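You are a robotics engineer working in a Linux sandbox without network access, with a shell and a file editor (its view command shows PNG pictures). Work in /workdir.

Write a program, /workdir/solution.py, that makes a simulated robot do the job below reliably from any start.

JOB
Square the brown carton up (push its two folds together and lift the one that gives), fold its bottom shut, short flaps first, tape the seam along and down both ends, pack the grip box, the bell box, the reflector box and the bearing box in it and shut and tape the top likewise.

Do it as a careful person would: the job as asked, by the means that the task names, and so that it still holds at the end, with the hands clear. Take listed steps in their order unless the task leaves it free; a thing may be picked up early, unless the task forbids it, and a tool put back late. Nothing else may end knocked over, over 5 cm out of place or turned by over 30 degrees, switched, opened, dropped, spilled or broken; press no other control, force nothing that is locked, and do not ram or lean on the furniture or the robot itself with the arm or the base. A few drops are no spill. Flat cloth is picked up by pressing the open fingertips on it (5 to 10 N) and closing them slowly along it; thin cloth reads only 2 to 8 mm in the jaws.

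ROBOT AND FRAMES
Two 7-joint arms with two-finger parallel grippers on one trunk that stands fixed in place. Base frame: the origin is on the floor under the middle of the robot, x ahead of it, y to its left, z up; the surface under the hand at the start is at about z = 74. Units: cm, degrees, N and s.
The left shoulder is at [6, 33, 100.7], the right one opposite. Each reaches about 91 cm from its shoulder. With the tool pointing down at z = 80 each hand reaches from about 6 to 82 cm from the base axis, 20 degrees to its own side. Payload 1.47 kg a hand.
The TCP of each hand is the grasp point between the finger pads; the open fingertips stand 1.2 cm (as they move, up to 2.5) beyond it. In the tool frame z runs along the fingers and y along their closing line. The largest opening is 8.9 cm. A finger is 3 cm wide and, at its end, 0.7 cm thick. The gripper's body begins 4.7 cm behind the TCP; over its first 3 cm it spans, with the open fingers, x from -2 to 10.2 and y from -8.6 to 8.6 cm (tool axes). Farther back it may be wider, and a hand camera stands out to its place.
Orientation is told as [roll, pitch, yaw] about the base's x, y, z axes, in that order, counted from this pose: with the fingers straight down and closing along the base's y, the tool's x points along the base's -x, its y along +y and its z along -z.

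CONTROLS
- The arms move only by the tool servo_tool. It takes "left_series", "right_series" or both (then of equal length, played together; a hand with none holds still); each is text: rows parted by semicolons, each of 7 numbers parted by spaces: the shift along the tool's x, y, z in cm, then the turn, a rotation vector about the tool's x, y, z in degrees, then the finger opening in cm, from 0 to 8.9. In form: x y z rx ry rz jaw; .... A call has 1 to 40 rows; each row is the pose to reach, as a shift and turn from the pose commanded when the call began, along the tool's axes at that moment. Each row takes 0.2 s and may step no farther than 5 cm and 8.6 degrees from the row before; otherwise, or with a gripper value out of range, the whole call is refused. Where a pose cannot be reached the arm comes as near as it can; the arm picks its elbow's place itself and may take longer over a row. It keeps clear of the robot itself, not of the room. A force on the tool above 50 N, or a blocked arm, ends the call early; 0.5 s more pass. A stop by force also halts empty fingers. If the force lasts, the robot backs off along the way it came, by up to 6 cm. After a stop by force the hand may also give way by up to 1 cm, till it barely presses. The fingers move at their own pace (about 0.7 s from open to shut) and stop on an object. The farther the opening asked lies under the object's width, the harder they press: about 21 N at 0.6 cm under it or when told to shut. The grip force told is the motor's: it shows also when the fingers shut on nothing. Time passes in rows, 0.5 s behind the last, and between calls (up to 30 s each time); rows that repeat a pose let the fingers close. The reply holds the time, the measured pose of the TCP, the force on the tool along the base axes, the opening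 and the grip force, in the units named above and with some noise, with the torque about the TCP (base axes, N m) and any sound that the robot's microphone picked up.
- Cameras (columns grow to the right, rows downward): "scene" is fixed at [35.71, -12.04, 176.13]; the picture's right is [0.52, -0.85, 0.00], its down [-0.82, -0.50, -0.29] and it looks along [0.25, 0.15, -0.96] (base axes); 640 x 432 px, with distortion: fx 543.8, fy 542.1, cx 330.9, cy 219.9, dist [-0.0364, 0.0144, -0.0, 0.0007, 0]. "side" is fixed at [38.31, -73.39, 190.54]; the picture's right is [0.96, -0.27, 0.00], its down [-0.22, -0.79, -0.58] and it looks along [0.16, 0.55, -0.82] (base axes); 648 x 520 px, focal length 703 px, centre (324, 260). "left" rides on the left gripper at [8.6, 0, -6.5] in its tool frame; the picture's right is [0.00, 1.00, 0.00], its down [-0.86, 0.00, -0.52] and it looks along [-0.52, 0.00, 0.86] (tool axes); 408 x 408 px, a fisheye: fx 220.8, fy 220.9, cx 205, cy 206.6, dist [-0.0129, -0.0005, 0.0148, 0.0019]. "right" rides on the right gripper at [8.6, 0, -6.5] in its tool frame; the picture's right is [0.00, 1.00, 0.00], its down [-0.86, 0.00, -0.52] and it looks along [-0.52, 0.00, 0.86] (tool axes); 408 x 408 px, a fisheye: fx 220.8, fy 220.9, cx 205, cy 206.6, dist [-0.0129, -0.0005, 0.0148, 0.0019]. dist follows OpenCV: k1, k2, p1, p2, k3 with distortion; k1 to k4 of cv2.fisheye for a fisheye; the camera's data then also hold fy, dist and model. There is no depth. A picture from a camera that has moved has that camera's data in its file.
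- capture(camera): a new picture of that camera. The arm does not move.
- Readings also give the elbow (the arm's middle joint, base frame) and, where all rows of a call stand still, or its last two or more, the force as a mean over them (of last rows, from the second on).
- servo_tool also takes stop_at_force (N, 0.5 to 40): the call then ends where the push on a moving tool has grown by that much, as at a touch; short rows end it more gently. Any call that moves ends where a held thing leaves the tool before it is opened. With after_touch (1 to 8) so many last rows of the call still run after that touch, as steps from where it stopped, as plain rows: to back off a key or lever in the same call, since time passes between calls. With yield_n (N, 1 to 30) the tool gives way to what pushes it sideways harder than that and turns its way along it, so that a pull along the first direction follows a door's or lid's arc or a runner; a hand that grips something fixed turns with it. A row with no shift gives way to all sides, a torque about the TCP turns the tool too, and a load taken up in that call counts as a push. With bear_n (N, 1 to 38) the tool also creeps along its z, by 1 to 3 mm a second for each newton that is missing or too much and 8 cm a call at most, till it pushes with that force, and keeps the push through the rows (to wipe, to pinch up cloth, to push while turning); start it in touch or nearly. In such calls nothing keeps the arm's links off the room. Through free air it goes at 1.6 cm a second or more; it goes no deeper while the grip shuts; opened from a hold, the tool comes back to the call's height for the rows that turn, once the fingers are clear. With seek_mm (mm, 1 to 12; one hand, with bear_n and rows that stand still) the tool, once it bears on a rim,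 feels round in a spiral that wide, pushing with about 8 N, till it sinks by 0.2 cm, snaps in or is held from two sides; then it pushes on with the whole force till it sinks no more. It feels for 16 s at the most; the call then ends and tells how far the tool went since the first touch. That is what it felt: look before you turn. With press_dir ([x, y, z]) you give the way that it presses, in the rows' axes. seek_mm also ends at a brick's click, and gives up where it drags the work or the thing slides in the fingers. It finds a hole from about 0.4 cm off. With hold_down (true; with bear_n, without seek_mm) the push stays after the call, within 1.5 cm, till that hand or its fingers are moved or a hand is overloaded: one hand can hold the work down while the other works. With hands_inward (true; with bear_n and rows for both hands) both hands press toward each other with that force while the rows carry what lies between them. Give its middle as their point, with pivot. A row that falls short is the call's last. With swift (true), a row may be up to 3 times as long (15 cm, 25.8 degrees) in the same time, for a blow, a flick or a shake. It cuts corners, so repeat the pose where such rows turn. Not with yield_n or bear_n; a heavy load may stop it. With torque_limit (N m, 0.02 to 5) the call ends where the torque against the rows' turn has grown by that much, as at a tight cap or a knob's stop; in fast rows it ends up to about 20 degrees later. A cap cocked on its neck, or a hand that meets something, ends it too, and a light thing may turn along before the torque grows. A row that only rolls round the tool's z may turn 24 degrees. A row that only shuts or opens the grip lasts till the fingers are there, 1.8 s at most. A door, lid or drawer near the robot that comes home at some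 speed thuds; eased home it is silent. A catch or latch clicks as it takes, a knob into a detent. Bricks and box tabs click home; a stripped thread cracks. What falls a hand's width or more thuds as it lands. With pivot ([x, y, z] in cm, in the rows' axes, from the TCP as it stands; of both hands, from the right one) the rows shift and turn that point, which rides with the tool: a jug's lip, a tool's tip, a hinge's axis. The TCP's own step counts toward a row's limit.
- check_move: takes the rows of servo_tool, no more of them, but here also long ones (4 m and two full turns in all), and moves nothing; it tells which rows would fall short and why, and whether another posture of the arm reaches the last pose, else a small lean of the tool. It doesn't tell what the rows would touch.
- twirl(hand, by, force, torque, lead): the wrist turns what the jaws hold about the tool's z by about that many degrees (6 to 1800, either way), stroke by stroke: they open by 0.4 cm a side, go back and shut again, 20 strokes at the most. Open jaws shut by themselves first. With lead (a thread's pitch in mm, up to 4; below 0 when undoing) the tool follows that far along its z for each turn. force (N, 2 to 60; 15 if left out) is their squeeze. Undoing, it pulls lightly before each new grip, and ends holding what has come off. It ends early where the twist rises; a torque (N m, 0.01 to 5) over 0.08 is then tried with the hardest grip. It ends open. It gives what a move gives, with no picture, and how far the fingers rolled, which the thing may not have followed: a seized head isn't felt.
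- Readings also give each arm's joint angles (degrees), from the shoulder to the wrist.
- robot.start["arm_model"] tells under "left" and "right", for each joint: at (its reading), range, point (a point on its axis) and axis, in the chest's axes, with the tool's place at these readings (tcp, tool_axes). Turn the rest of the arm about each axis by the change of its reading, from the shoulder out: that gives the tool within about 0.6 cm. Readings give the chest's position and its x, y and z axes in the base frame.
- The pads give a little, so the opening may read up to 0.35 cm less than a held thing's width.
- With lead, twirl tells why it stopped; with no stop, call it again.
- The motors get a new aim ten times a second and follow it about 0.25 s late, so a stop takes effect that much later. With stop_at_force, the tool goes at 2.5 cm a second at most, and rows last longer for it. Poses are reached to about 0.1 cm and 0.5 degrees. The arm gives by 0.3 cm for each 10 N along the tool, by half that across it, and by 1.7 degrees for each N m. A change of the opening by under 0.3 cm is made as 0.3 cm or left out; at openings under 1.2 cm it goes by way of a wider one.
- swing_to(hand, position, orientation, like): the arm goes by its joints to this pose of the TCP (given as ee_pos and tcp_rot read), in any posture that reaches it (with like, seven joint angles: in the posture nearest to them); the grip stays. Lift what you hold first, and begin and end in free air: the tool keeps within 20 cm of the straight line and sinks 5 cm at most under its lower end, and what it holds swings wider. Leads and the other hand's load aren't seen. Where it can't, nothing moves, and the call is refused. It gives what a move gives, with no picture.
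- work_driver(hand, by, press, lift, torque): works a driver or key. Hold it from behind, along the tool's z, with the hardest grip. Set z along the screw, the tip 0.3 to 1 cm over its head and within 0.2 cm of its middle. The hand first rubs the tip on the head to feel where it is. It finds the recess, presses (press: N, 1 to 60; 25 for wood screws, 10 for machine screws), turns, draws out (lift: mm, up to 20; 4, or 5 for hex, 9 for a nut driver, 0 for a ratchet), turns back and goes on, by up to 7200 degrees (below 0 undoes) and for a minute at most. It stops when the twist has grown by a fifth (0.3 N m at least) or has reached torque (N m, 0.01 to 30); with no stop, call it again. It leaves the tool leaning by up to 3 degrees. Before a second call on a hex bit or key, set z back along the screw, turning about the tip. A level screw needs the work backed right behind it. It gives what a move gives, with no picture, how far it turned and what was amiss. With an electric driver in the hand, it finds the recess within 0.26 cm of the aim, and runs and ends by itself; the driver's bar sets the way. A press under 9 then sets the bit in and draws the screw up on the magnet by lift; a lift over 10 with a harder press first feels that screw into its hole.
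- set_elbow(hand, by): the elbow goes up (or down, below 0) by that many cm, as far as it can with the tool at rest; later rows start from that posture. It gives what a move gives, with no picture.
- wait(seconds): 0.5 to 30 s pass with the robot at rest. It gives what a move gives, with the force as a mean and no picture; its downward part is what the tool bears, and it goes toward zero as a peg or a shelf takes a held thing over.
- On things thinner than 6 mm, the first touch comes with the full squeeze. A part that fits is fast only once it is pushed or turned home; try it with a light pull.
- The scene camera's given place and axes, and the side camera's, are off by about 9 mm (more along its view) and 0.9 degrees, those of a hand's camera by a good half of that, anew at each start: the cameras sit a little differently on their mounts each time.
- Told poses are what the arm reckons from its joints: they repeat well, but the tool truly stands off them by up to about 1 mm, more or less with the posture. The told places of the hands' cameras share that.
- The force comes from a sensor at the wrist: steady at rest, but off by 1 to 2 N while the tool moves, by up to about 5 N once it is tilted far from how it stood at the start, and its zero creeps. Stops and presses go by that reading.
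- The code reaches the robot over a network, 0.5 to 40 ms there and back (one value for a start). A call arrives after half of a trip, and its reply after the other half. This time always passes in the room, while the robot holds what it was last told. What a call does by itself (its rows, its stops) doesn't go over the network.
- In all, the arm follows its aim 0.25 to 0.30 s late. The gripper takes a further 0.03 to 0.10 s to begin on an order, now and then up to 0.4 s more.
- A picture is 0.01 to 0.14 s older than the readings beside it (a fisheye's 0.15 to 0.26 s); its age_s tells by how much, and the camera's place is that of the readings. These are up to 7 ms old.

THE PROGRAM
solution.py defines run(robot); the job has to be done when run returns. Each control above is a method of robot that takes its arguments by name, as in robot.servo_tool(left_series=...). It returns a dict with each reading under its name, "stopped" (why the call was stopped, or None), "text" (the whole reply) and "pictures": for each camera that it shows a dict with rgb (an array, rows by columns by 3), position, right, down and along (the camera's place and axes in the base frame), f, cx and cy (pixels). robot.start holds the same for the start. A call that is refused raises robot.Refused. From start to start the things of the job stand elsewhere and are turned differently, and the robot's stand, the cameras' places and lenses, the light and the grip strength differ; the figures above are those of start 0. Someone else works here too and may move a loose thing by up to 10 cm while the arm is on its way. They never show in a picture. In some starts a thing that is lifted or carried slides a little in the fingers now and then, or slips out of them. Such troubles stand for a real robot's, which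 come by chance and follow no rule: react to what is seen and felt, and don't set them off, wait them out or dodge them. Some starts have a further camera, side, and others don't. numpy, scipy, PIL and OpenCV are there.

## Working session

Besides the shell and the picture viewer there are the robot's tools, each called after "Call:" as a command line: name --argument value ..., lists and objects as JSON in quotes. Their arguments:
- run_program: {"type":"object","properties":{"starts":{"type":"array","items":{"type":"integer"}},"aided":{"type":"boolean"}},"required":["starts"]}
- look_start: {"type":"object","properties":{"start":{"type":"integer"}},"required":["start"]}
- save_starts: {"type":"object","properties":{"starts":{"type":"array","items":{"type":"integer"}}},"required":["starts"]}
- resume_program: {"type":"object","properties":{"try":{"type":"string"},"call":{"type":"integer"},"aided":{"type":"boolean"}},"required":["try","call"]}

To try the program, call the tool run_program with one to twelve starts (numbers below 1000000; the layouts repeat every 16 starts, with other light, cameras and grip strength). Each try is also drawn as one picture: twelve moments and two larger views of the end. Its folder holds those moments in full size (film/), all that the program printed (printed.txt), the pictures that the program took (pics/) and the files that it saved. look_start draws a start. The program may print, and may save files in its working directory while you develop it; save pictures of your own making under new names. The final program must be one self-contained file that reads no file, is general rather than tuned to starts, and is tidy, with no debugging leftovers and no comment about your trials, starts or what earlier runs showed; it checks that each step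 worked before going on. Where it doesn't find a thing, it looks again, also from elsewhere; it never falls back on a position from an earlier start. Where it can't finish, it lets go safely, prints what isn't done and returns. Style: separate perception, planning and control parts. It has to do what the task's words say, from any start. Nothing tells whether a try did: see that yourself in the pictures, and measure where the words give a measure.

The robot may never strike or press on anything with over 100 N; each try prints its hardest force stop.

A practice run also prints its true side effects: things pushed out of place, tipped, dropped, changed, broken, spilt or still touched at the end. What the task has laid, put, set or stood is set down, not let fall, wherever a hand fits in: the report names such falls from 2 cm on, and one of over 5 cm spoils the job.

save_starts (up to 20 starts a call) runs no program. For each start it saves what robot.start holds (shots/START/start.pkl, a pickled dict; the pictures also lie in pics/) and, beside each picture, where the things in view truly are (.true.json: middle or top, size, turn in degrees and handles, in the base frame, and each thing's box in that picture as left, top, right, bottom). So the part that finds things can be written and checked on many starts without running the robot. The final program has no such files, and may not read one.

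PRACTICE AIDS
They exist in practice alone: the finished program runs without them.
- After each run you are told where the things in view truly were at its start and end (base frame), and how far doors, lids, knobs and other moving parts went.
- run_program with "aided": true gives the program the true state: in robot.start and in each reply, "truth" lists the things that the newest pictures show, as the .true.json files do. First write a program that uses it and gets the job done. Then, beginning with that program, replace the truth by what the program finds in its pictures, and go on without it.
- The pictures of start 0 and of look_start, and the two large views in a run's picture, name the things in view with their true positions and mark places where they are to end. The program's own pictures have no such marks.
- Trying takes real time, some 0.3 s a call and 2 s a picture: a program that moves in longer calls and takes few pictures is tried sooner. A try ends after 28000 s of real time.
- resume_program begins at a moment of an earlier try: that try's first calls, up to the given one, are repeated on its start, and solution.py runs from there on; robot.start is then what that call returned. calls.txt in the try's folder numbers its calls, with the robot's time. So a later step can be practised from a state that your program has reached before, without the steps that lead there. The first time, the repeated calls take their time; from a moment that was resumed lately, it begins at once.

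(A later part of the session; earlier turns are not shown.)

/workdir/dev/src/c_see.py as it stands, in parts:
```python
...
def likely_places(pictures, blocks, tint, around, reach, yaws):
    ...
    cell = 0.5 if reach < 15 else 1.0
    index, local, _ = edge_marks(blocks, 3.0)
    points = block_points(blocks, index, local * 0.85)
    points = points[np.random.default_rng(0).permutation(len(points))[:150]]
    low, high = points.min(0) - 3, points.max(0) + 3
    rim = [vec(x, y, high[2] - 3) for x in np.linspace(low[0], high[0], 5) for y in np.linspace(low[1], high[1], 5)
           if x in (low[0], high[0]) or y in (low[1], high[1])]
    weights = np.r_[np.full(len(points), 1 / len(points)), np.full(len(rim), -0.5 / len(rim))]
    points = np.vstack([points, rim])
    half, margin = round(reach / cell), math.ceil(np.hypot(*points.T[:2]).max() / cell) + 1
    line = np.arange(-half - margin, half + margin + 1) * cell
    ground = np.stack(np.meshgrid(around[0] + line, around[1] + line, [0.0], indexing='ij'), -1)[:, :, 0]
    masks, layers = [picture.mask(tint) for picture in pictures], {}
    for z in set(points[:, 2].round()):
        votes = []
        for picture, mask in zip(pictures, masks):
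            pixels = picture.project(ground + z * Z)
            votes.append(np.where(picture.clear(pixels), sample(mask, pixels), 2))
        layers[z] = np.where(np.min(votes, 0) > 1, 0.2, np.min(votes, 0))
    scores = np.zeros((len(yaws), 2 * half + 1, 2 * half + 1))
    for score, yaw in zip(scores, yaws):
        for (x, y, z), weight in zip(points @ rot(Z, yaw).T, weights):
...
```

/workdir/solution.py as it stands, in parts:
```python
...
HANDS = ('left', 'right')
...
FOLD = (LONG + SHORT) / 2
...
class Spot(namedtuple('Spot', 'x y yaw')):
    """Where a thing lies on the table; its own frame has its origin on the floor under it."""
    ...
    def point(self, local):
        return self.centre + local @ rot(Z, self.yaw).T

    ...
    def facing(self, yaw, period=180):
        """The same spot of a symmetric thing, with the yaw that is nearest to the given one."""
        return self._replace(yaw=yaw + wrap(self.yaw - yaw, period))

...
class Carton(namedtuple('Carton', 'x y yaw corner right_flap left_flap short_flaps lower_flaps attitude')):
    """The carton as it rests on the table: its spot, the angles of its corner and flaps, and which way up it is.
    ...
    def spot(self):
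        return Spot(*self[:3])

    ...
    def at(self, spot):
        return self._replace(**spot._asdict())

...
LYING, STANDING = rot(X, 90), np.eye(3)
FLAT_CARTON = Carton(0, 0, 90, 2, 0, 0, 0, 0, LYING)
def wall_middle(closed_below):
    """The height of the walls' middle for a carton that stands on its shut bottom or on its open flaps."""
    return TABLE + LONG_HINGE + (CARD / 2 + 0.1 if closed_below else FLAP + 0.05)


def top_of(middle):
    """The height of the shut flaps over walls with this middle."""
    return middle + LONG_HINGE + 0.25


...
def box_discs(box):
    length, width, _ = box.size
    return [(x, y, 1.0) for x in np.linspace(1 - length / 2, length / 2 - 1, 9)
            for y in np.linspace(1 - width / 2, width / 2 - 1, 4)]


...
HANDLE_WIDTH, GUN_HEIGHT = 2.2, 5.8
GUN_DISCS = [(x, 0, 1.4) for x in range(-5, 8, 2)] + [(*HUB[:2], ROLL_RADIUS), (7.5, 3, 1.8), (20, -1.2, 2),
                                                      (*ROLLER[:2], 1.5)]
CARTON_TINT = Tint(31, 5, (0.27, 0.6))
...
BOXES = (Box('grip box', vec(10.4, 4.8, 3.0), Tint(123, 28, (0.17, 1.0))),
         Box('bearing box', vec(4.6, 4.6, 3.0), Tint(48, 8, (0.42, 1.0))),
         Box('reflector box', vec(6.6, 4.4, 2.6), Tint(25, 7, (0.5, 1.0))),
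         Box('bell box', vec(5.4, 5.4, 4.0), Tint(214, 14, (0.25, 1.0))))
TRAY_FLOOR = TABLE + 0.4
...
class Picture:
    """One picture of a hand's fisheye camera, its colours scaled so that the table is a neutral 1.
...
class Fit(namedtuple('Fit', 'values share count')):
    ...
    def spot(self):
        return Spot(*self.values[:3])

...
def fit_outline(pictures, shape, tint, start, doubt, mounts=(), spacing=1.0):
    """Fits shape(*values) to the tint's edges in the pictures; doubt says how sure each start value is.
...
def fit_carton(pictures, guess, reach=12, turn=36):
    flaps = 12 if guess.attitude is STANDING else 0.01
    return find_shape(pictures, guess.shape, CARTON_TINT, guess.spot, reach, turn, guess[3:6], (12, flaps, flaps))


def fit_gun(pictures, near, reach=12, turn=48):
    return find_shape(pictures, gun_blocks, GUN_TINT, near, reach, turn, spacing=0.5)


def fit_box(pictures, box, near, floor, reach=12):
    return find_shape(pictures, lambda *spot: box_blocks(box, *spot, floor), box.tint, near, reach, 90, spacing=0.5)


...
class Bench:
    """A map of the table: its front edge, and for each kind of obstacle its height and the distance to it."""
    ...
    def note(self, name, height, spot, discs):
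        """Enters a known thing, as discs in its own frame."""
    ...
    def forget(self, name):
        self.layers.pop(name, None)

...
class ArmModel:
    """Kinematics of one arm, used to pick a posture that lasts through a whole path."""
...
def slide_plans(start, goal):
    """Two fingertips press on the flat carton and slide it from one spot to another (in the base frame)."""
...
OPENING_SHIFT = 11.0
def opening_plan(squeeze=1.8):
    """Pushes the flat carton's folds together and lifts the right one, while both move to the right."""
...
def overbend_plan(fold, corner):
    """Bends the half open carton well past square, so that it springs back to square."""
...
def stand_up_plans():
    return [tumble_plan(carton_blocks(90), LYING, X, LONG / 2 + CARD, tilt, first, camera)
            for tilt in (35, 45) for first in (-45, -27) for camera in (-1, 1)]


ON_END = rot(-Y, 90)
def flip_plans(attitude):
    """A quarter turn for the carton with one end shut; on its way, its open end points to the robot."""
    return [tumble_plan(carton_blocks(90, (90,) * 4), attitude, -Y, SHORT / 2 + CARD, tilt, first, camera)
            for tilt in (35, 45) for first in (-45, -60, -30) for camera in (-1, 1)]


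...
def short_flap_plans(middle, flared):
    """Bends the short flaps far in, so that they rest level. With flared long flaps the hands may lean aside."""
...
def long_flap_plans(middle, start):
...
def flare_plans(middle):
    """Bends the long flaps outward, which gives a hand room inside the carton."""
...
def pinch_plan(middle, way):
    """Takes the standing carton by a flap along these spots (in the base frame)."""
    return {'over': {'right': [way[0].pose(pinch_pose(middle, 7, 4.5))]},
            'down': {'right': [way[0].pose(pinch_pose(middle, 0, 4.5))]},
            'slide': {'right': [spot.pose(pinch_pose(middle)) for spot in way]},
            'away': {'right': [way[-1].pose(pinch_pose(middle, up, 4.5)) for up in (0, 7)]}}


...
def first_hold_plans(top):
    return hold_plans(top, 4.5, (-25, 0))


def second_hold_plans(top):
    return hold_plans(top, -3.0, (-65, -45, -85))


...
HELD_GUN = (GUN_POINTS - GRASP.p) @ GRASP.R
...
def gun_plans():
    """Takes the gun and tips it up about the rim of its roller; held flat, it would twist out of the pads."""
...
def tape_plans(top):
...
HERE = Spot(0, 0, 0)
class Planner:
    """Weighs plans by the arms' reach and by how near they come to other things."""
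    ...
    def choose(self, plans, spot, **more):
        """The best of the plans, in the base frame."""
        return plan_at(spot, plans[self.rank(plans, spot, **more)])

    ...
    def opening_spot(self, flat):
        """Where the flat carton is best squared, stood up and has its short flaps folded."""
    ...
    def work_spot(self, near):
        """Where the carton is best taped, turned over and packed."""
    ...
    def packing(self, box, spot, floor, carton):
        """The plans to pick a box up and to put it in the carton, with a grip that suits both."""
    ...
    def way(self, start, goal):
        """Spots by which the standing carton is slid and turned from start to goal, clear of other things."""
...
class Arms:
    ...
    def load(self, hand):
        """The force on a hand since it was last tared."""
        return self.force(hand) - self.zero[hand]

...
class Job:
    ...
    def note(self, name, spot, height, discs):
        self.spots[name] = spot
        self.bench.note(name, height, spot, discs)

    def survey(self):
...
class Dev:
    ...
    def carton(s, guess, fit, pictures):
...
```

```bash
            for k, v in s.blob['start'].items():
                if k not in robot.start: robot.start[k] = v
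        s.start = {k: robot.start[k] for k in ('arm_model', 'chest position', 'chest axes')}
        s.take(robot.start)
        for name in ('servo_tool', 'swing_to', 'capture', 'wait', 'check_move'):
            def wrapped(f=getattr(robot, name), **k):
                s.calls += 1
                r = f(**k); s.take(r); return r
            setattr(robot, name, wrapped)
    def take(s, r):
        for t in r.get('truth') or []: s.T[t['name']] = t
        s.clock = r.get('clock', getattr(s, 'clock', 0))
    def true(s, name):
        t = s.T.get(name) or s.T.get('red ' + name)
        return '' if not t else f"TRUE {t.get('handles', [t.get('centre')])[0]} {t.get('yaw')} tilt {t.get('tilt')}"
    def shot(s, hand, data, eyes):
        s.last = {**data, 'rgb': np.asarray(data['rgb'])}
        s.ns += 1
        ok, png = cv2.imencode('.png', s.last['rgb'][..., ::-1])
        pickle.dump((s.calls, hand, {**s.last, 'rgb': png}, eyes.mounts[hand].copy(), eyes.arms.pose(hand)[:], list(s.T.values())), open('shots.pkl', 'ab'))
    def carton(s, guess, fit, pictures):
        c = guess if fit is None else Carton(*fit.values, *guess[6:])
        ims = []
        for P in pictures:
            im = np.clip(P.rgb * 120, 0, 255).astype(np.uint8)[..., ::-1].copy(); blocks = c.blocks()
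            keep, px, n = outline(P, blocks, edge_marks(blocks, 0.7)); off = colour_edges(P, CARTON_TINT, px, n, 4)
            for p, o in zip(px, off): cv2.circle(im, tuple(np.round(p).astype(int).tolist()), 1, (0, 255, 0) if abs(o) < 1.3 else (255, 0, 255), -1)
            ims.append(im[:320])
        cv2.imwrite(f'fit_{s.calls:04d}.jpg', np.hstack(ims))
        i = s.T.get('brown carton inside')
        if i: print('     TRUE', i.get('top') or i.get('centre'), i.get('yaw'), ' '.join(f"{''.join(w[0] for w in k.split()[2:])}={t['now']:.0f}" for k, t in sorted(s.T.items()) if k.startswith('brown') and 'now' in t))
    def gun(s, arms):
        t = s.T.get('red tape gun')
        if not t: return ''
        h = arms.pose('right'); A = h.R @ GRASP.R.T; o = h.p - A @ GRASP.p
        a, b = (vec(*t['handles'][0]) - o) @ A, (vec(*t['centre']) - o) @ A
        return f'TRUE handle {a} centre {b} pitch {-math.degrees(math.atan2(b[2] - a[2], b[0] - a[0])):.1f}'
    def roller(s, gun, spot):
        h = gun.arms.pose('right'); A = h.R @ GRASP.R.T; o = h.p - A @ GRASP.p
        return 'at ' + str((o + A @ (gun.slip[:3] + rot(Y, gun.slip[3]) @ ROLLER) - spot.centre) @ rot(Z, spot.yaw))
    def failed(s, job):
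        print('    ', traceback.format_exc().strip().splitlines()[3:-1:1][0:1], 'call', s.calls)
        s.robot.capture(camera='scene')
    def skip(s, job, n, name):
        if s.blob and n < s.blob['n']: return True
        if s.blob and n == s.blob['n']:
            b = s.blob; tup = lambda c: c and Carton(*c[:8], {0: STANDING, 1: LYING, 2: ON_END}[c[8]])
            job.carton, job.guesses = tup(b['carton']), tuple(map(tup, b['guesses']))
            job.spots = {k: Spot(*v) for k, v in b['spots'].items()}; job.taped = b['taped']
            job.work_spot = b['work'] and Spot(*b['work'])
            for h in HANDS: job.eyes.mounts[h][:] = b['mounts'][h]; job.arms.aim[h] = Pose(*b['aim'][h])
            job.bench = Bench.__new__(Bench); B = job.bench
            B.ground = np.dstack([np.moveaxis(np.indices(B.SIZE), 0, -1) * B.CELL + B.CORNER, np.full(B.SIZE, TABLE)])
            B.edge, B.coloured, B.layers = b['edge'], b['coloured'], {}
            for k, (h, m) in b['layers'].items(): B._lay(k, h, m, 1)
            job.planner = Planner(job.arms.models, B)
        if n >= STOP: return True
        print(f'=== {n} {name}: call {s.calls} clock {s.clock} cpu {time.process_time():.0f}')
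        if job.bench:
            tup = lambda c: c and (*c[:8], 0 if c.attitude is STANDING else 1 if c.attitude is LYING else 2)
            B = job.bench
            b = dict(n=n, calls=s.calls, start=s.start, carton=tup(job.carton), guesses=[tup(g) for g in job.guesses],
                     spots={k: v[:] for k, v in job.spots.items()}, taped=job.taped, work=job.work_spot and job.work_spot[:],
                     mounts=job.eyes.mounts, aim={h: a[:] for h, a in job.arms.aim.items()}, edge=B.edge, coloured=B.coloured,
                     layers={k: (h, d == 0) for k, (h, d) in B.layers.items()})
            open(f'state_{n:02d}.txt', 'wb').write(base64.b64encode(zlib.compress(pickle.dumps(b))))
            if n == 1 and hasattr(B, 'rgb'):
                im = np.clip(B.rgb * 120, 0, 255).astype(np.uint8)[..., ::-1].copy()
                for k, (h, d) in B.layers.items():
                    cs = cv2.findContours((d == 0).astype(np.uint8), cv2.RETR_EXTERNAL, cv2.CHAIN_APPROX_NONE)[0]
                    cv2.drawContours(im, cs, -1, {'board': (255, 0, 0), 'other things': (255, 0, 255), 'tray': (0, 255, 255)}.get(k, (0, 255, 0)), 1)
                im[int((B.edge - B.CORNER[0]) / B.CELL)] = (0, 0, 255)
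                cv2.imwrite('bench.png', im[::-1, ::-1])
        return False
DEV = Dev()
E
cat > ../mk3.py <<'E'
#!/usr/bin/env python
"""mk3.py [final] [stop=N] [from=RUNDIR:N]"""
import sys,re,glob,pickle,zlib,base64,py_compile
S='/workdir/dev/src/'
s=''.join(open(S+f+'.py').read() for f in ('a_geo','b_model','c_see','d_kin','e_plan','f_rig','g_eyes','h_gun','i_job'))
A=dict(a.split('=') if '=' in a else (a,1) for a in sys.argv[1:])
if 'final' in A:
    s=''.join(l for l in s.splitlines(True) if not l.rstrip().endswith('#DEV'))
else:
    s+=open(S+'z_dev.py').read()
    if 'stop' in A: s=s.replace('STOP = 99','STOP = '+A['stop'])
    if 'from' in A:
        r,n=A['from'].split(':'); d=glob.glob(f'/workdir/runs/{r}*')[0]; b=open(f'{d}/state_{int(n):02d}.txt').read()
        s=s.replace('RESUME = None',f'RESUME = {b!r}'); print('try',d.split('/')[-1],'call',pickle.loads(zlib.decompress(base64.b64decode(b)))['calls'])
out=A.get('out','/workdir/solution.py')
open(out,'w').write(s); py_compile.compile(out,doraise=True); print('ok',len(s.splitlines()),'lines')
E
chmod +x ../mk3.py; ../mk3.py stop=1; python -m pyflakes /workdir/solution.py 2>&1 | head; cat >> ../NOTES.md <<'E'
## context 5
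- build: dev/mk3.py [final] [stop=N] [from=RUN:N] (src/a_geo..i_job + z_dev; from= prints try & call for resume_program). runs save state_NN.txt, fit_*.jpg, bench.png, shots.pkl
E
```

```text
ok 2017 lines
python3.13: No module named pyflakes
```

```bash
mkdir -p /tmp/w; cd /tmp/w; cat > /workdir/dev/off1.py <<'E'
import sys,glob,pickle,time
exec(open('/workdir/solution.py').read())
def plan_all(planner,bench,carton,spots):
    t=time.time()
    goal=planner.opening_spot(carton.spot); print(' t',round(time.time()-t,1))
    def tr(name,f):
        t=time.time()
        try: r=f(); print(name,'ok',round(time.time()-t,1),*[(planner.models[h].debug[3],round(planner.models[h].debug[4],1)) for h in HANDS if hasattr(planner.models[h],'debug')]); return r
        except Failed as e: print(name,'FAILED',e)
    if goal!=carton.spot: tr('slide',lambda:planner.choose(slide_plans(carton.spot,goal),HERE))
    tr('open',lambda:planner.choose([opening_plan()],goal))
    tr('over',lambda:planner.choose([overbend_plan(FOLD-OPENING_SHIFT,30)],goal))
    tube=Spot(*goal.point(X*(FOLD-OPENING_SHIFT-10))[:2],goal.yaw)
    tr('stand',lambda:planner.choose(stand_up_plans(),tube))
    tr('short',lambda:planner.choose(short_flap_plans(wall_middle(False),False),tube))
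    t=time.time(); w=planner.work_spot(tube); print(' t',round(time.time()-t,1))
    tr('drag',lambda:planner.choose([pinch_plan(wall_middle(False),planner.way(tube,w))],HERE))
    tr('long',lambda:planner.choose(long_flap_plans(wall_middle(False),0),w))
    tr('reshort',lambda:planner.choose(short_flap_plans(wall_middle(False),False),w))
    for shut in (False,True):
        top=top_of(wall_middle(shut))
        p=tr('tape',lambda:planner.choose(tape_plans(top),w,held=HELD_GUN,ignore=['tape gun']))
        if p: tr('gun',lambda:planner.choose(gun_plans(),spots['tape gun'],then=[p],held=HELD_GUN,ignore=['tape gun']))
        h=tr('hold2',lambda:planner.choose(second_hold_plans(top),w))
        if h: tr('hold1',lambda:planner.choose(first_hold_plans(top),w,then=[h]))
    tr('flip1',lambda:planner.choose(flip_plans(STANDING),w)); tr('flip2',lambda:planner.choose(flip_plans(ON_END),w))
    tr('flare',lambda:planner.choose(flare_plans(wall_middle(True)),w))
    c=Carton(*w,90,-55,-55,0,90,STANDING)
    for b in BOXES:
        tr(b.name,lambda:planner.packing(b,spots[b.name],TRAY_FLOOR,c)); bench.forget(b.name)
    tr('short2',lambda:planner.choose(short_flap_plans(wall_middle(True),True),w))
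    tr('long2',lambda:planner.choose(long_flap_plans(wall_middle(True),-55),w))
if __name__=='__main__':
  for f in sorted(glob.glob(f'/workdir/runs/03[01]_start{sys.argv[1]}/survey.pkl')):
    out,st=pickle.load(open(f,'rb'))
    M={h:np.zeros(6) for h in HANDS}; P=[Picture(o[2],M[o[1]]) for o in out[1:]]
    t=time.time()
    fit=fit_carton(P[:2],FLAT_CARTON.at(Spot(60,-15,90)),35,90); print(f,fit,time.time()-t)
    c=FLAT_CARTON.at(fit.spot.facing(90))
    fit=fit_outline(P,c.shape,CARTON_TINT,c[:3],[3,3,10],list(M.values())); c=c.at(fit.spot); print(fit)
    bench=Bench(P[:2],c.spot); spots={}
    fit=fit_gun(P[1:2],Spot(55,-45,0),30,180); print('gun',fit); bench.note('tape gun',GUN_HEIGHT,fit.spot,GUN_DISCS); spots['tape gun']=fit.spot
    for b in BOXES:
        fit=fit_box(P[:1]+P[2:5],b,Spot(62,15,0),TRAY_FLOOR,30); print(b.name,fit); bench.note(b.name,b.size[2]+.4,fit.spot,box_discs(b)); spots[b.name]=fit.spot
    print('edge',bench.edge,time.time()-t)
    B=bench; im = np.clip(B.rgb * 120, 0, 255).astype(np.uint8)[..., ::-1].copy()
    for k, (h, d) in B.layers.items():
        cs = cv2.findContours((d == 0).astype(np.uint8), cv2.RETR_EXTERNAL, cv2.CHAIN_APPROX_NONE)[0]
        cv2.drawContours(im, cs, -1, {'board': (255, 0, 0), 'other things': (255, 0, 255), 'tray': (0, 255, 255)}.get(k, (0, 255, 0)), 1)
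    im[int((B.edge - B.CORNER[0]) / B.CELL)] = (0, 0, 255); cv2.imwrite(f'/tmp/w/b{sys.argv[1]}.png', im[::-1, ::-1])
    plan_all(Planner({h:ArmModel(h,st) for h in HANDS},bench),bench,c,spots)
E
python /workdir/dev/off1.py 8
```

```text
/workdir/runs/031_start8/survey.pkl Fit(values=array([ 64.13, -12.2 ,  62.93,   0.18,   0.  ,  -0.  ]), share=0.9194630872483222, count=274) 0.2055671215057373
Fit(values=array([ 64.09, -12.43,  62.47]), share=0.9850606909430439, count=1055)
gun Fit(values=array([ 55.24, -46.84, -12.27]), share=1.0, count=126)
grip box Fit(values=array([67.11, 30.58, -4.43]), share=0.88, count=66)
bearing box Fit(values=array([ 66.09,  21.53, -94.24]), share=0.9038461538461539, count=94)
reflector box Fit(values=array([53.64, 22.41, -4.02]), share=0.9196428571428571, count=103)
bell box Fit(values=array([54.18, 31.56, -4.56]), share=0.9375, count=60)
edge 44.5 2.472398519515991
opening spot [[64.1, -12.4, 62.5], [58.0, -9.1, 85.0]] [[60.3, 446.2, 132168.8, 1205.3, 0.0, 0.0, 0.0, 0.0], [0.0, 0.0, 0.2, 0.1, 0.0, 0.0, 0.0, 1.1]]
 t 1.7
  costs [0.8 0.2 0.3]
slide ok 0.1 (70, np.float64(0.8)) (84, np.float64(0.9))
  costs [0.]
open ok 0.1 (70, np.float64(0.7)) (83, np.float64(0.8))
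  costs [0.]
over ok 0.1 (72, np.float64(0.7)) (83, np.float64(0.9))
  costs [ 0.2  0.3  2.1  2.2  2.7  2.8 46.4 46.4]
stand ok 0.2 (63, np.float64(1.0)) (68, np.float64(1.1))
  costs [0.1 0.3 0.3]
short ok 0.1 (66, np.float64(0.9)) (83, np.float64(1.0))
work spot [ 58.  -12.6 191. ] [[0.9, 0.7, 0.0, 0.9, 0.0, 0.0, 0.0, 0.0, 0.8, 1.1, 2.0, 1.8, 0.6, 0.0]]
 t 4.5
  costs [0.]
drag ok 0.1 (66, np.float64(0.9)) (54, np.float64(0.9))
  costs [0.  0.2 0.3]
long ok 0.1 (81, np.float64(0.9)) (76, np.float64(1.0))
  costs [132160.   13600.1      4.9]
reshort ok 0.2 (69, np.float64(0.8)) (75, np.float64(0.8))
  costs [13.   3.   0.8]
tape ok 0.1 (69, np.float64(0.8)) (68, np.float64(1.2))
  costs [ 9.8  9.9 10.1 10.2 10.4 10.5]
gun ok 0.2 (69, np.float64(0.8)) (71, np.float64(0.8))
  costs [0.  0.2 0.3]
hold2 ok 0.1 (82, np.float64(1.0)) (71, np.float64(0.8))
  costs [0.  0.2]
hold1 ok 0.1 (27, np.float64(0.8)) (71, np.float64(0.8))
  costs [12.4  3.7  1.1]
tape ok 0.1 (27, np.float64(0.8)) (73, np.float64(1.2))
  costs [ 9.8  9.9 10.1 10.2 10.4 10.5]
gun ok 0.1 (27, np.float64(0.8)) (76, np.float64(0.8))
  costs [0.  0.2 0.3]
hold2 ok 0.0 (82, np.float64(1.0)) (76, np.float64(0.8))
  costs [0.  0.2]
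  no posture for 0
hold1 ok 0.2 (61, np.float64(0.8)) (76, np.float64(0.8))
  costs [  8.1   8.3   0.9   1.1  67.7  67.8  49.8  50.    3.1   3.2 698.3 698.4]
flip1 ok 0.2 (20, np.float64(3.1)) (63, np.float64(1.2))
  costs [  6.3   6.5   0.7   0.9  72.   72.2  31.4  31.5   2.2   2.3 559.3 559.5]
flip2 ok 0.2 (20, np.float64(3.2)) (57, np.float64(1.2))
  costs [0.  0.2 0.3]
flare ok 0.1 (81, np.float64(0.8)) (84, np.float64(1.0))
  packing cost 2.8
grip box ok 0.2 (64, np.float64(0.7)) (84, np.float64(1.0))
  packing cost 1.8
bearing box ok 0.1 (63, np.float64(0.7)) (84, np.float64(1.0))
  packing cost 12.5
reflector box ok 0.1 (61, np.float64(0.7)) (84, np.float64(1.0))
  packing cost 1.3
bell box ok 0.1 (63, np.float64(0.9)) (84, np.float64(1.0))
  costs [132161.2   1855.9     12.4      0.9]
short2 ok 0.1 (0, np.float64(16.9)) (71, np.float64(0.9))
  costs [0.  0.2 0.3]
long2 ok 0.1 (81, np.float64(0.9)) (76, np.float64(1.0))
```

```bash
cd /workdir; dev/mk3.py stop=6
```

```text
ok 2017 lines
```

Call:
run_program --starts '[8]' --aided true

```text
start 8: the program crashed; ended at 313 s after 128 calls; force stops 0; side effects: none; picture: runs/033_start8/film.png
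truly, at the start (base frame, cm): brown carton middle [67.4, -6.3, 74.2], turned -117.0 degrees; grip box middle [67.0, 30.7, 75.9], turned -94.0 degrees; brown carton inside top [63.7, -4.3, 81.3], turned -117.0 degrees; bell box middle [54.1, 31.5, 76.4], turned -94.0 degrees; reflector box middle [53.5, 22.2, 75.7], turned -94.0 degrees; bearing box middle [65.9, 21.4, 75.9], turned -94.0 degrees; brown carton back bottom flap middle [53.5, -14.8, 75.1], turned to 0.0 degrees (shut 90.0, open 0.0); brown carton right bottom flap middle [52.5, -17.7, 74.4], turned to -0.0 degrees (shut 90.0, open 0.0); black spares tray middle [61.3, 26.5, 74.7], turned -94.0 degrees; brown carton back wall middle [61.0, -18.7, 75.1], turned to 178.0 degrees (shut 90.0, open 0.0); brown carton front bottom flap middle [60.0, -2.4, 74.2], turned to 0.0 degrees (shut 90.0, open 0.0); brown carton left bottom flap middle [61.7, 0.1, 74.8], turned to 0.0 degrees (shut 90.0, open 0.0); brown carton back top flap middle [68.4, -22.5, 75.1], turned to 0.0 degrees (shut 90.0, open 0.0); brown carton left wall middle [68.8, -3.6, 74.8], turned to 2.0 degrees (shut 90.0, open 0.0); brown carton front top flap middle [74.9, -10.1, 74.2], turned to 0.0 degrees (shut 90.0, open 0.0); brown carton left top flap middle [75.9, -7.2, 74.8], turned to 0.0 degrees (shut 90.0, open 0.0)
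truly, at the end (base frame, cm): brown carton middle [50.9, -10.8, 85.9], turned -96.0 degrees; grip box middle [67.0, 30.7, 75.9], turned -94.0 degrees; brown carton inside top [58.0, -11.6, 90.1], turned -96.0 degrees; bell box middle [54.1, 31.5, 76.4], turned -94.0 degrees; reflector box middle [53.5, 22.2, 75.7], turned -94.0 degrees; bearing box middle [65.9, 21.4, 75.9], turned -94.0 degrees; brown carton front bottom flap middle [50.9, -10.8, 94.3], turned to 0.3 degrees (shut 90.0, open 0.0); brown carton left bottom flap middle [58.8, -5.0, 90.7], turned to 83.9 degrees (shut 90.0, open 0.0); brown carton right bottom flap middle [57.3, -18.1, 90.5], turned to 87.3 degrees (shut 90.0, open 0.0); brown carton back bottom flap middle [65.2, -12.3, 94.3], turned to 0.0 degrees (shut 90.0, open 0.0); brown carton left wall middle [59.1, -1.4, 85.9], turned to 90.2 degrees (shut 90.0, open 0.0); brown carton right wall middle [57.0, -21.7, 85.9], turned to 90.2 degrees (shut 90.0, open 0.0); brown carton back wall middle [65.2, -12.3, 85.9], turned to 89.8 degrees (shut 90.0, open 0.0); brown carton front top flap middle [50.9, -10.8, 77.5], turned to 0.9 degrees (shut 90.0, open 0.0); brown carton left top flap middle [59.1, -1.4, 77.9], turned to 0.0 degrees (shut 90.0, open 0.0); brown carton right top flap middle [56.9, -21.7, 77.9], turned to -0.0 degrees (shut 90.0, open 0.0)
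truly, parts that move: brown carton back bottom flap turns from 90 (shut) to 0 (open) degrees: 0 at the start, 0 to 0 on the way, 0 at the end; brown carton right bottom flap turns from 90 (shut) to 0 (open) degrees: -0 at the start, -0 to 144.2 on the way, 87.3 at the end; brown carton back wall turns from 90 (shut) to 0 (open) degrees: 178 at the start, 45 to 178 on the way, 89.8 at the end; brown carton front bottom flap turns from 90 (shut) to 0 (open) degrees: 0 at the start, 0 to 0.4 on the way, 0.3 at the end; brown carton left bottom flap turns from 90 (shut) to 0 (open) degrees: 0 at the start, 0 to 138.7 on the way, 83.9 at the end; brown carton back top flap turns from 90 (shut) to 0 (open) degrees: 0 at the start, -0.3 to 0.4 on the way, -0.3 at the end; brown carton left wall turns from 90 (shut) to 0 (open) degrees: 2 at the start, 2 to 135 on the way, 90.2 at the end; brown carton front top flap turns from 90 (shut) to 0 (open) degrees: 0 at the start, 0 to 1.1 on the way, 0.9 at the end
rbf=-0 rtf=-0 rw=89
=== 3 fold the short bottom flaps: call 105 clock 234.4 cpu 14
  costs [0.1 0.3 0.3]
  confirm [-0.  -0.  -1.6] 0.62 106
    folded False [ 0.6 -1.2  3.3] [0.9 1.7 3.7]
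  carton
     [ 58.  -11.4  84.2  89.9   0.5   0.3] 0.88 275
     [ 58.  -11.4  84.2  89.9   0.3   0.2] 0.64 182
     TRUE [58.0, -11.6, 90.1] -96.0 bbf=0 btf=-0 bw=90 fbf=0 ftf=1 lbf=84 ltf=0 lw=90 rbf=87 rtf=-0 rw=90
=== 4 turn the carton lengthwise: call 124 clock 297.8 cpu 17
work spot [ 58.  -12.6 191. ] [[0.9, 0.7, 0.0, 0.9, 0.0, 0.0, 0.0, 0.0, 0.8, 1.1, 2.0, 1.8, 0.6, 0.0]]
  costs [0.]
Traceback (most recent call last):
  File "solution.py", line 1930, in run
    Job(robot).run()
    ~~~~~~~~~~~~~~^^
  File "solution.py", line 1620, in run
    self.achieve(name, *step)
    ~~~~~~~~~~~~^^^^^^^^^^^^^
  File "solution.py", line 1633, in achieve
    action()
    ~~~~~~^^
  File "solution.py", line 1808, in drag
    self.approach(plan, carton.at(self.work_spot))
    ~~~~~~~~~~~~~^^^^^^^^^^^^^^^^^^^^^^^^^^^^^^^^^
  File "solution.py", line 1652, in approach
    self.confirm_carton(paths)
    ~~~~~~~~~~~~~~~~~~~^^^^^^^
  File "solution.py", line 1657, in confirm_carton
    self.eyes.confirm(hands, self.carton.spot, lambda pictures: fit_carton(pictures, self.carton))
    ~~~~~~~~~~~~~~~~~^^^^^^^^^^^^^^^^^^^^^^^^^^^^^^^^^^^^^^^^^^^^^^^^^^^^^^^^^^^^^^^^^^^^^^^^^^^^^
  File "solution.py", line 1488, in confirm
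    fit = fit_in([self.picture(hand) for hand in hands])
  File "solution.py", line 1657, in <lambda>
    self.eyes.confirm(hands, self.carton.spot, lambda pictures: fit_carton(pictures, self.carton))
                                                                ~~~~~~~~~~^^^^^^^^^^^^^^^^^^^^^^^
  File "solution.py", line 517, in fit_carton
    return find_shape(pictures, guess.shape, CARTON_TINT, guess.spot, reach, turn, guess[3:6], (12, flaps, flaps))
  File "solution.py", line 508, in find_shape
    for place in likely_places(pictures, shape(0, 0, 0, *extra), tint, near, reach, yaws):
                 ~~~~~~~~~~~~~^^^^^^^^^^^^^^^^^^^^^^^^^^^^^^^^^^^^^^^^^^^^^^^^^^^^^^^^^^^
  File "solution.py", line 487, in likely_places
    score += weight * layers[round(z)][i:i + 2 * half + 1, j:j + 2 * half + 1]
                      ~~~~~~^^^^^^^^^^
KeyError: 77
```

```bash
cd /workdir; head -70 runs/033_start8/printed.txt | cut -c1-200; ls runs/033_start8; cd runs/033_start8; python -c "
import cv2,glob,numpy as np
ims=[cv2.imread(f) for f in sorted(glob.glob('fit_*.jpg'))]
while len(ims)%2: ims.append(ims[0]*0)
cv2.imwrite('/tmp/m.png',np.vstack([np.hstack(ims[i:i+2]) for i in range(0,len(ims),2)]))"
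```

```text
=== 0 find the things: call 0 clock 0.0 cpu 0
  survey Fit(values=array([ 64.18, -12.19,  62.99,   0.12,  -0.  ,  -0.  ]), share=0.9057971014492754, count=250)
  calibrated Fit(values=array([ 64.11, -12.43,  62.71]), share=0.9990029910269193, count=1002) {'left': array([ 0.27,  0.09, -0.07,  0.2 ,  0.09,  0.2 ]), 'right': array([-0.04,  0.1 , -0.29,  0.13,  
   grip box Fit(values=array([66.95, 30.62, -3.89]), share=0.8783783783783784, count=65) TRUE [67.0, 30.7, 75.9] -94.0 tilt 0
   bearing box Fit(values=array([ 65.92,  21.51, -93.81]), share=0.9038461538461539, count=94) TRUE [65.9, 21.4, 75.9] -94.0 tilt 0
   reflector box Fit(values=array([53.42, 22.32, -4.1 ]), share=0.8969072164948454, count=87) TRUE [53.5, 22.2, 75.7] -94.0 tilt 0
   bell box Fit(values=array([53.97, 31.5 , -3.61]), share=0.9206349206349206, count=58) TRUE [54.1, 31.5, 76.4] -94.0 tilt 0
     TRUE [63.7, -4.3, 81.3] -117.0 bbf=0 btf=0 bw=178 fbf=0 ftf=0 lbf=0 ltf=0 lw=2 rbf=-0
=== 1 square the carton up: call 24 clock 43.8 cpu 3
opening spot [[64.1, -12.4, 62.7], [58.0, -9.8, 85.0]] [[55.3, 400.6, 132168.8, 1132.6, 0.0, 0.0, 0.0, 0.0], [0.0, 0.0, 0.2, 0.1, 0.0, 0.0, 0.0, 1.1]]
  costs [0.8 0.2 0.3]
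  confirm [ 0.  -0.1  0.4] 0.78 138
    press 9 [5.  2.1] [0. 0.]
    press 9 [4.2 0.8] [0.18 0.07]
    press 9 [3.6 0. ] [0.32 0.1 ]
    press 9 [ 2.8 -0.1] [0.45 0.1 ]
    press 9 [1.4 0.1] [0.55 0.1 ]
    slid [ 2.8 -0.4  7.1] [ 2.3 -1.7  7.4]
  carton
     [58.2 -9.3 83.6  1.8 -0.   0. ] 1.00 336
     [58.2 -9.3 83.6  1.8 -0.   0. ] 0.99 338
     TRUE [54.9, -2.0, 81.3] -96.0 bbf=0 btf=0 bw=178 fbf=0 ftf=0 lbf=0 ltf=0 lw=2 rbf=-0
opening spot [[58.2, -9.3, 83.6], [58.0, -9.3, 85.0]] [[0.0, 0.0, 0.3, 0.1, 0.0, 0.0, 0.0, 0.0], [0.0, 0.0, 0.2, 0.1, 0.0, 0.0, 0.0, 0.0]]
  costs [0.]
  confirm [-0.  -0.1 -0.3] 0.83 87
    press 25 [11.1 10.5] [0. 0.]
    press 25 [5.2 3.3] [0.6 0.6]
    press 25 [0.5 0.3] [1.02 0.87]
    gave [ 0.5 10.5  2.8] [-1.2 -8.8  0.7]
    raised [-0.2  3.6 -0.6] [-0.2 -1.3  6.2]
  carton
     [ 57.2 -18.3  83.4  32.9  -0.    0. ] 0.95 252
     [ 57.2 -18.3  83.4  32.9  -0.    0. ] 0.95 253
     TRUE [53.8, -12.1, 81.3] -97.0 bbf=-0 btf=0 bw=148 fbf=0 ftf=0 lbf=-0 ltf=0 lw=32 rbf=-0 rtf=-0 rw=32
  costs [0.]
  confirm [-0.  -0.2 -0.1] 0.86 121
    raise [-0.1  4.  -1.4] [-1.6 -2.1  6.1]
    leave [-0.4  0.5  0.3] [-0.2 -1.3  5.3]
    stop: stopped in row 11 (right hand): the held thing left the tool; the commanded pose is now the measured one
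    bend [-0.4  0.5  0.6] [0.3 2.3 5.3]
  carton
     [ 57.9 -11.8  83.6  92.   -0.    0. ] 1.00 266
     [ 58.1 -10.4  84.5  54.1  -0.    0. ] 0.37 95
     TRUE [53.8, -11.7, 81.3] -97.0 bbf=0 btf=0 bw=88 fbf=0 ftf=0 lbf=-0 ltf=0 lw=92 rbf=-0 rtf=-0 rw=92
=== 2 stand the carton up: call 87 clock 189.8 cpu 12
  costs [ 0.4  0.5  4.   4.1  5.3  5.4 91.8 91.9]
  confirm [ 0.1  0.2 -0.4] 0.96 191
    squeeze [0.4 6.  1. ] [-1.  -6.4  0. ]
    turned [ 1.   7.2 -0.5] [-1.1 -7.8 -0.2]
  carton
     [ 58.  -11.7  84.5  90.6   0.8   0.4] 0.89 252
     [ 62.5 -13.1  84.3  81.7  -0.    0. ] 0.44 113
     TRUE [58.0, -11.8, 90.1] -96.0 bbf=0 btf=0 bw=91 fbf=0 ftf=1 lbf=-0 ltf=0 lw=89 rbf=-0 rtf=-0 rw=89
=== 3 fold the short bottom flaps: call 105 clock 234.4 cpu 14
  costs [0.1 0.3 0.3]
  confirm [-0.  -0.  -1.6] 0.62 106
    folded False [ 0.6 -1.2  3.3] [0.9 1.7 3.7]
  carton
     [ 58.  -11.4  84.2  89.9   0.5   0.3] 0.88 275
     [ 58.  -11.4  84.2  89.9   0.3   0.2] 0.64 182
     TRUE [58.0, -11.6, 90.1] -96.0 bbf=0 btf=-0 bw=90 fbf=0 ftf=1 lbf=84 ltf=0 lw=90 rbf=87 rtf=-0 rw=90
=== 4 turn the carton lengthwise: call 124 clock 297.8 cpu 17
work spot [ 58.  -12.6 191. ] [[0.9, 0.7, 0.0, 0.9, 0.0, 0.0, 0.0, 0.0, 0.8, 1.1, 2.0, 1.8, 0.6, 0.0]]
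  costs [0.]
Traceback (most recent call last):
  File "solution.py", line 1930, in run
bench.png
calls.txt
film
film.png
fit_0024.jpg
fit_0044.jpg
fit_0065.jpg
fit_0087.jpg
fit_0105.jpg
fit_0124.jpg
pics
printed.txt
shots.pkl
solution.py
state_01.txt
state_02.txt
state_03.txt
state_04.txt
```

View /tmp/m.png

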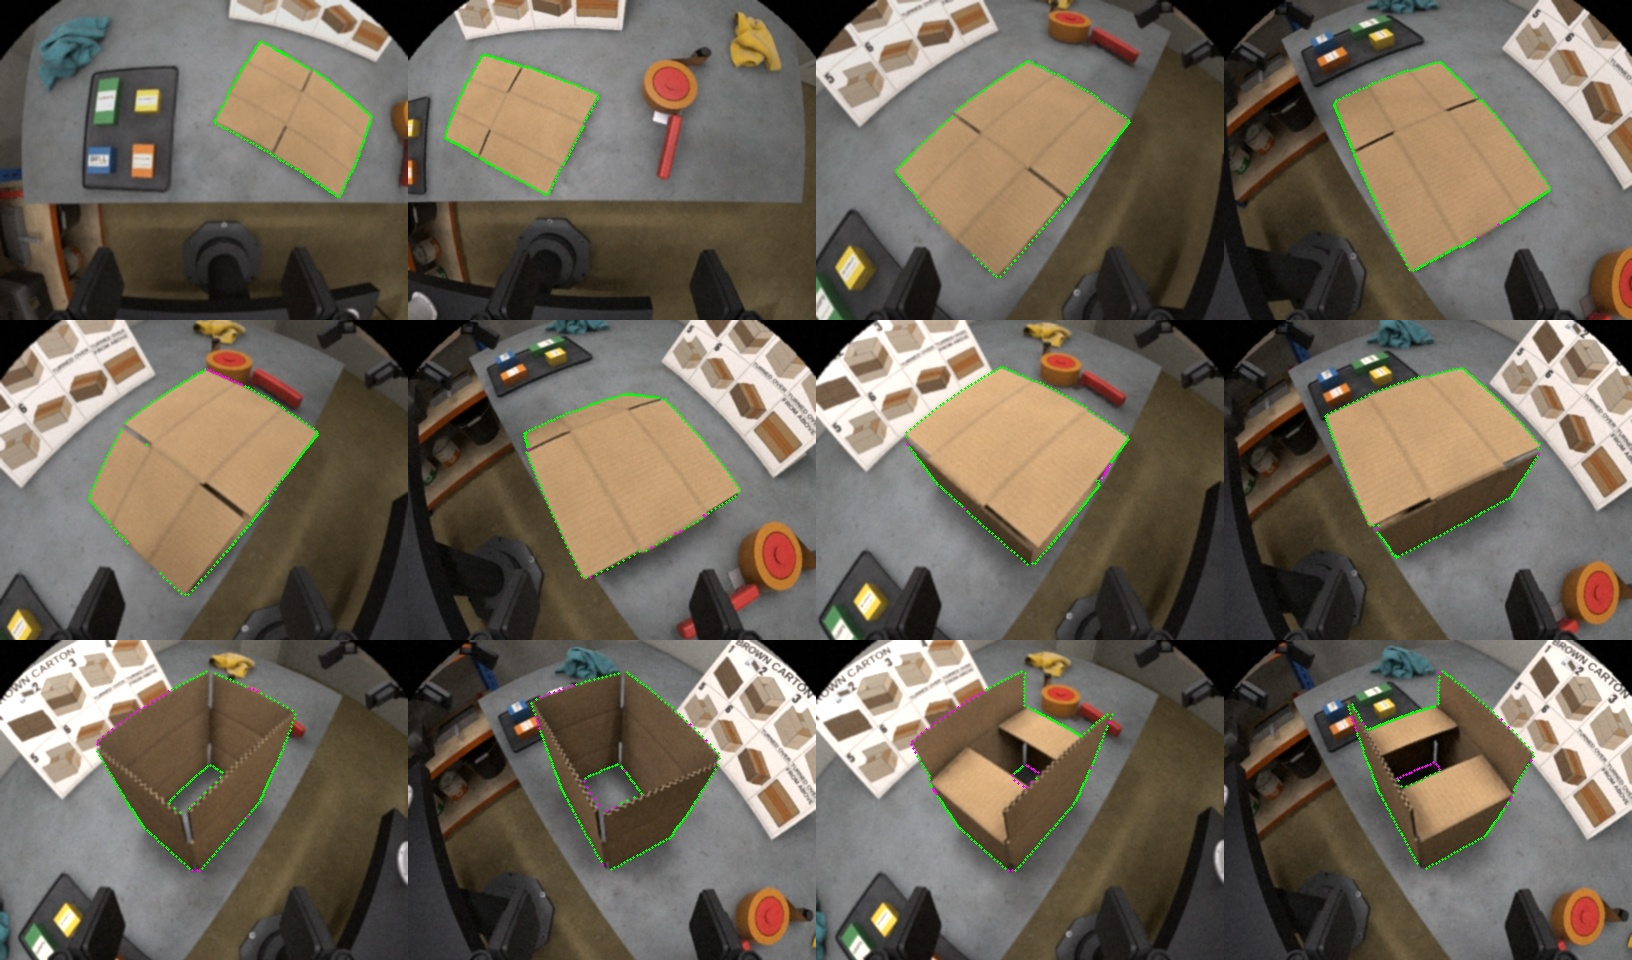

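```bash
cd /workdir/dev/src; python - <<'E'
def sub(f,a,b):
    s=open(f).read(); assert a in s,(f,a); open(f,'w').write(s.replace(a,b,1))
sub('c_see.py','''    points = np.vstack([points, rim])
''','''    points = np.vstack([points, rim])
    points[:, 2] = points[:, 2].round()
''')
sub('c_see.py','set(points[:, 2].round())','set(points[:, 2].astype(int))')
E
cd /workdir; dev/mk3.py stop=7; cd /tmp/w; for s in 7 5 10 4; do python /workdir/dev/off1.py $s > o$s.txt & done; wait; grep -h "spot\|FAIL\|edge" o*.txt; python -c "
import cv2,numpy as np
ims=[cv2.imread(f'/tmp/w/b{s}.png') for s in (7,5,10,4,8)]+[cv2.imread('/workdir/runs/033_start8/bench.png')]
cv2.imwrite('/tmp/m.png',cv2.resize(np.vstack([np.hstack(ims[i:i+3]) for i in (0,3)]),None,fx=1.7,fy=1.7))"
```

```text
ok 2018 lines
edge 40.0 8.071852445602417
opening spot [[62.0, -20.7, 116.1], [51.5, -19.4, 91.7]] [[46.9, 555.1, 132178.9, 27.7, 0.0, 4.8, 1.2, 0.0], [0.1, 0.0, 0.3, 0.1, 0.0, 0.0, 0.0, 1.5]]
work spot [ 54. -17. 195.] [[0.7, 0.9, 0.0, 0.6, 0.0, 0.0, 0.0, 0.0, 0.6, 0.7, 1.9, 1.7, 0.5, 0.0]]
edge 49.5 9.96617078781128
opening spot [[66.2, -24.7, 92.7], [57.0, -17.4, 90.0]] [[11.1, 674.2, 49657.8, 1695.9, 0.0, 0.0, 0.0, 0.0], [1.2, 0.1, 1.1, 0.3, 1.6, 0.5, 0.0, 1.2]]
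work spot [ 61.  -11.7 185.7] [[0.8, 3.7, 0.0, 2.9, 0.0, 0.0, 0.0, 0.0, 0.9, 1.3, 3.2, 3.2, 2.2, 0.0]]
reshort FAILED it is out of reach
reflector box FAILED it is out of reach
short2 FAILED it is out of reach
edge 40.0 5.668130159378052
opening spot [[64.2, -13.2, 96.8], [52.5, -7.2, 85.0]] [[20.1, 20.6, 1973.3, 2.1, 0.0, 4.8, 1.2, 0.0], [0.2, 0.0, 0.3, 0.0, 0.0, 0.0, 0.1, 1.5]]
work spot [ 55.   -5.7 199. ] [[1.4, 1.6, 0.0, 1.1, 0.0, 0.0, 0.0, 0.0, 0.7, 0.9, 1.8, 1.5, 0.3, 0.0]]
edge 50.0 11.897068500518799
opening spot [[66.7, -28.2, 55.7], [57.0, -22.2, 90.0]] [[132158.9, 132160.0, 132178.8, 132158.8, 0.2, 0.0, 0.0, 0.0], [4.8, 0.8, 6.2, 2.5, 2.7, 0.6, 0.0, 1.7]]
work spot [ 60.5 -14.9 184.3] [[0.9, 11.8, 0.0, 1.4, 0.0, 0.0, 0.0, 0.0, 1.2, 1.9, 6.8, 4.7, 5.0, 0.0]]
reflector box FAILED it is out of reach
short2 FAILED it is out of reach
```

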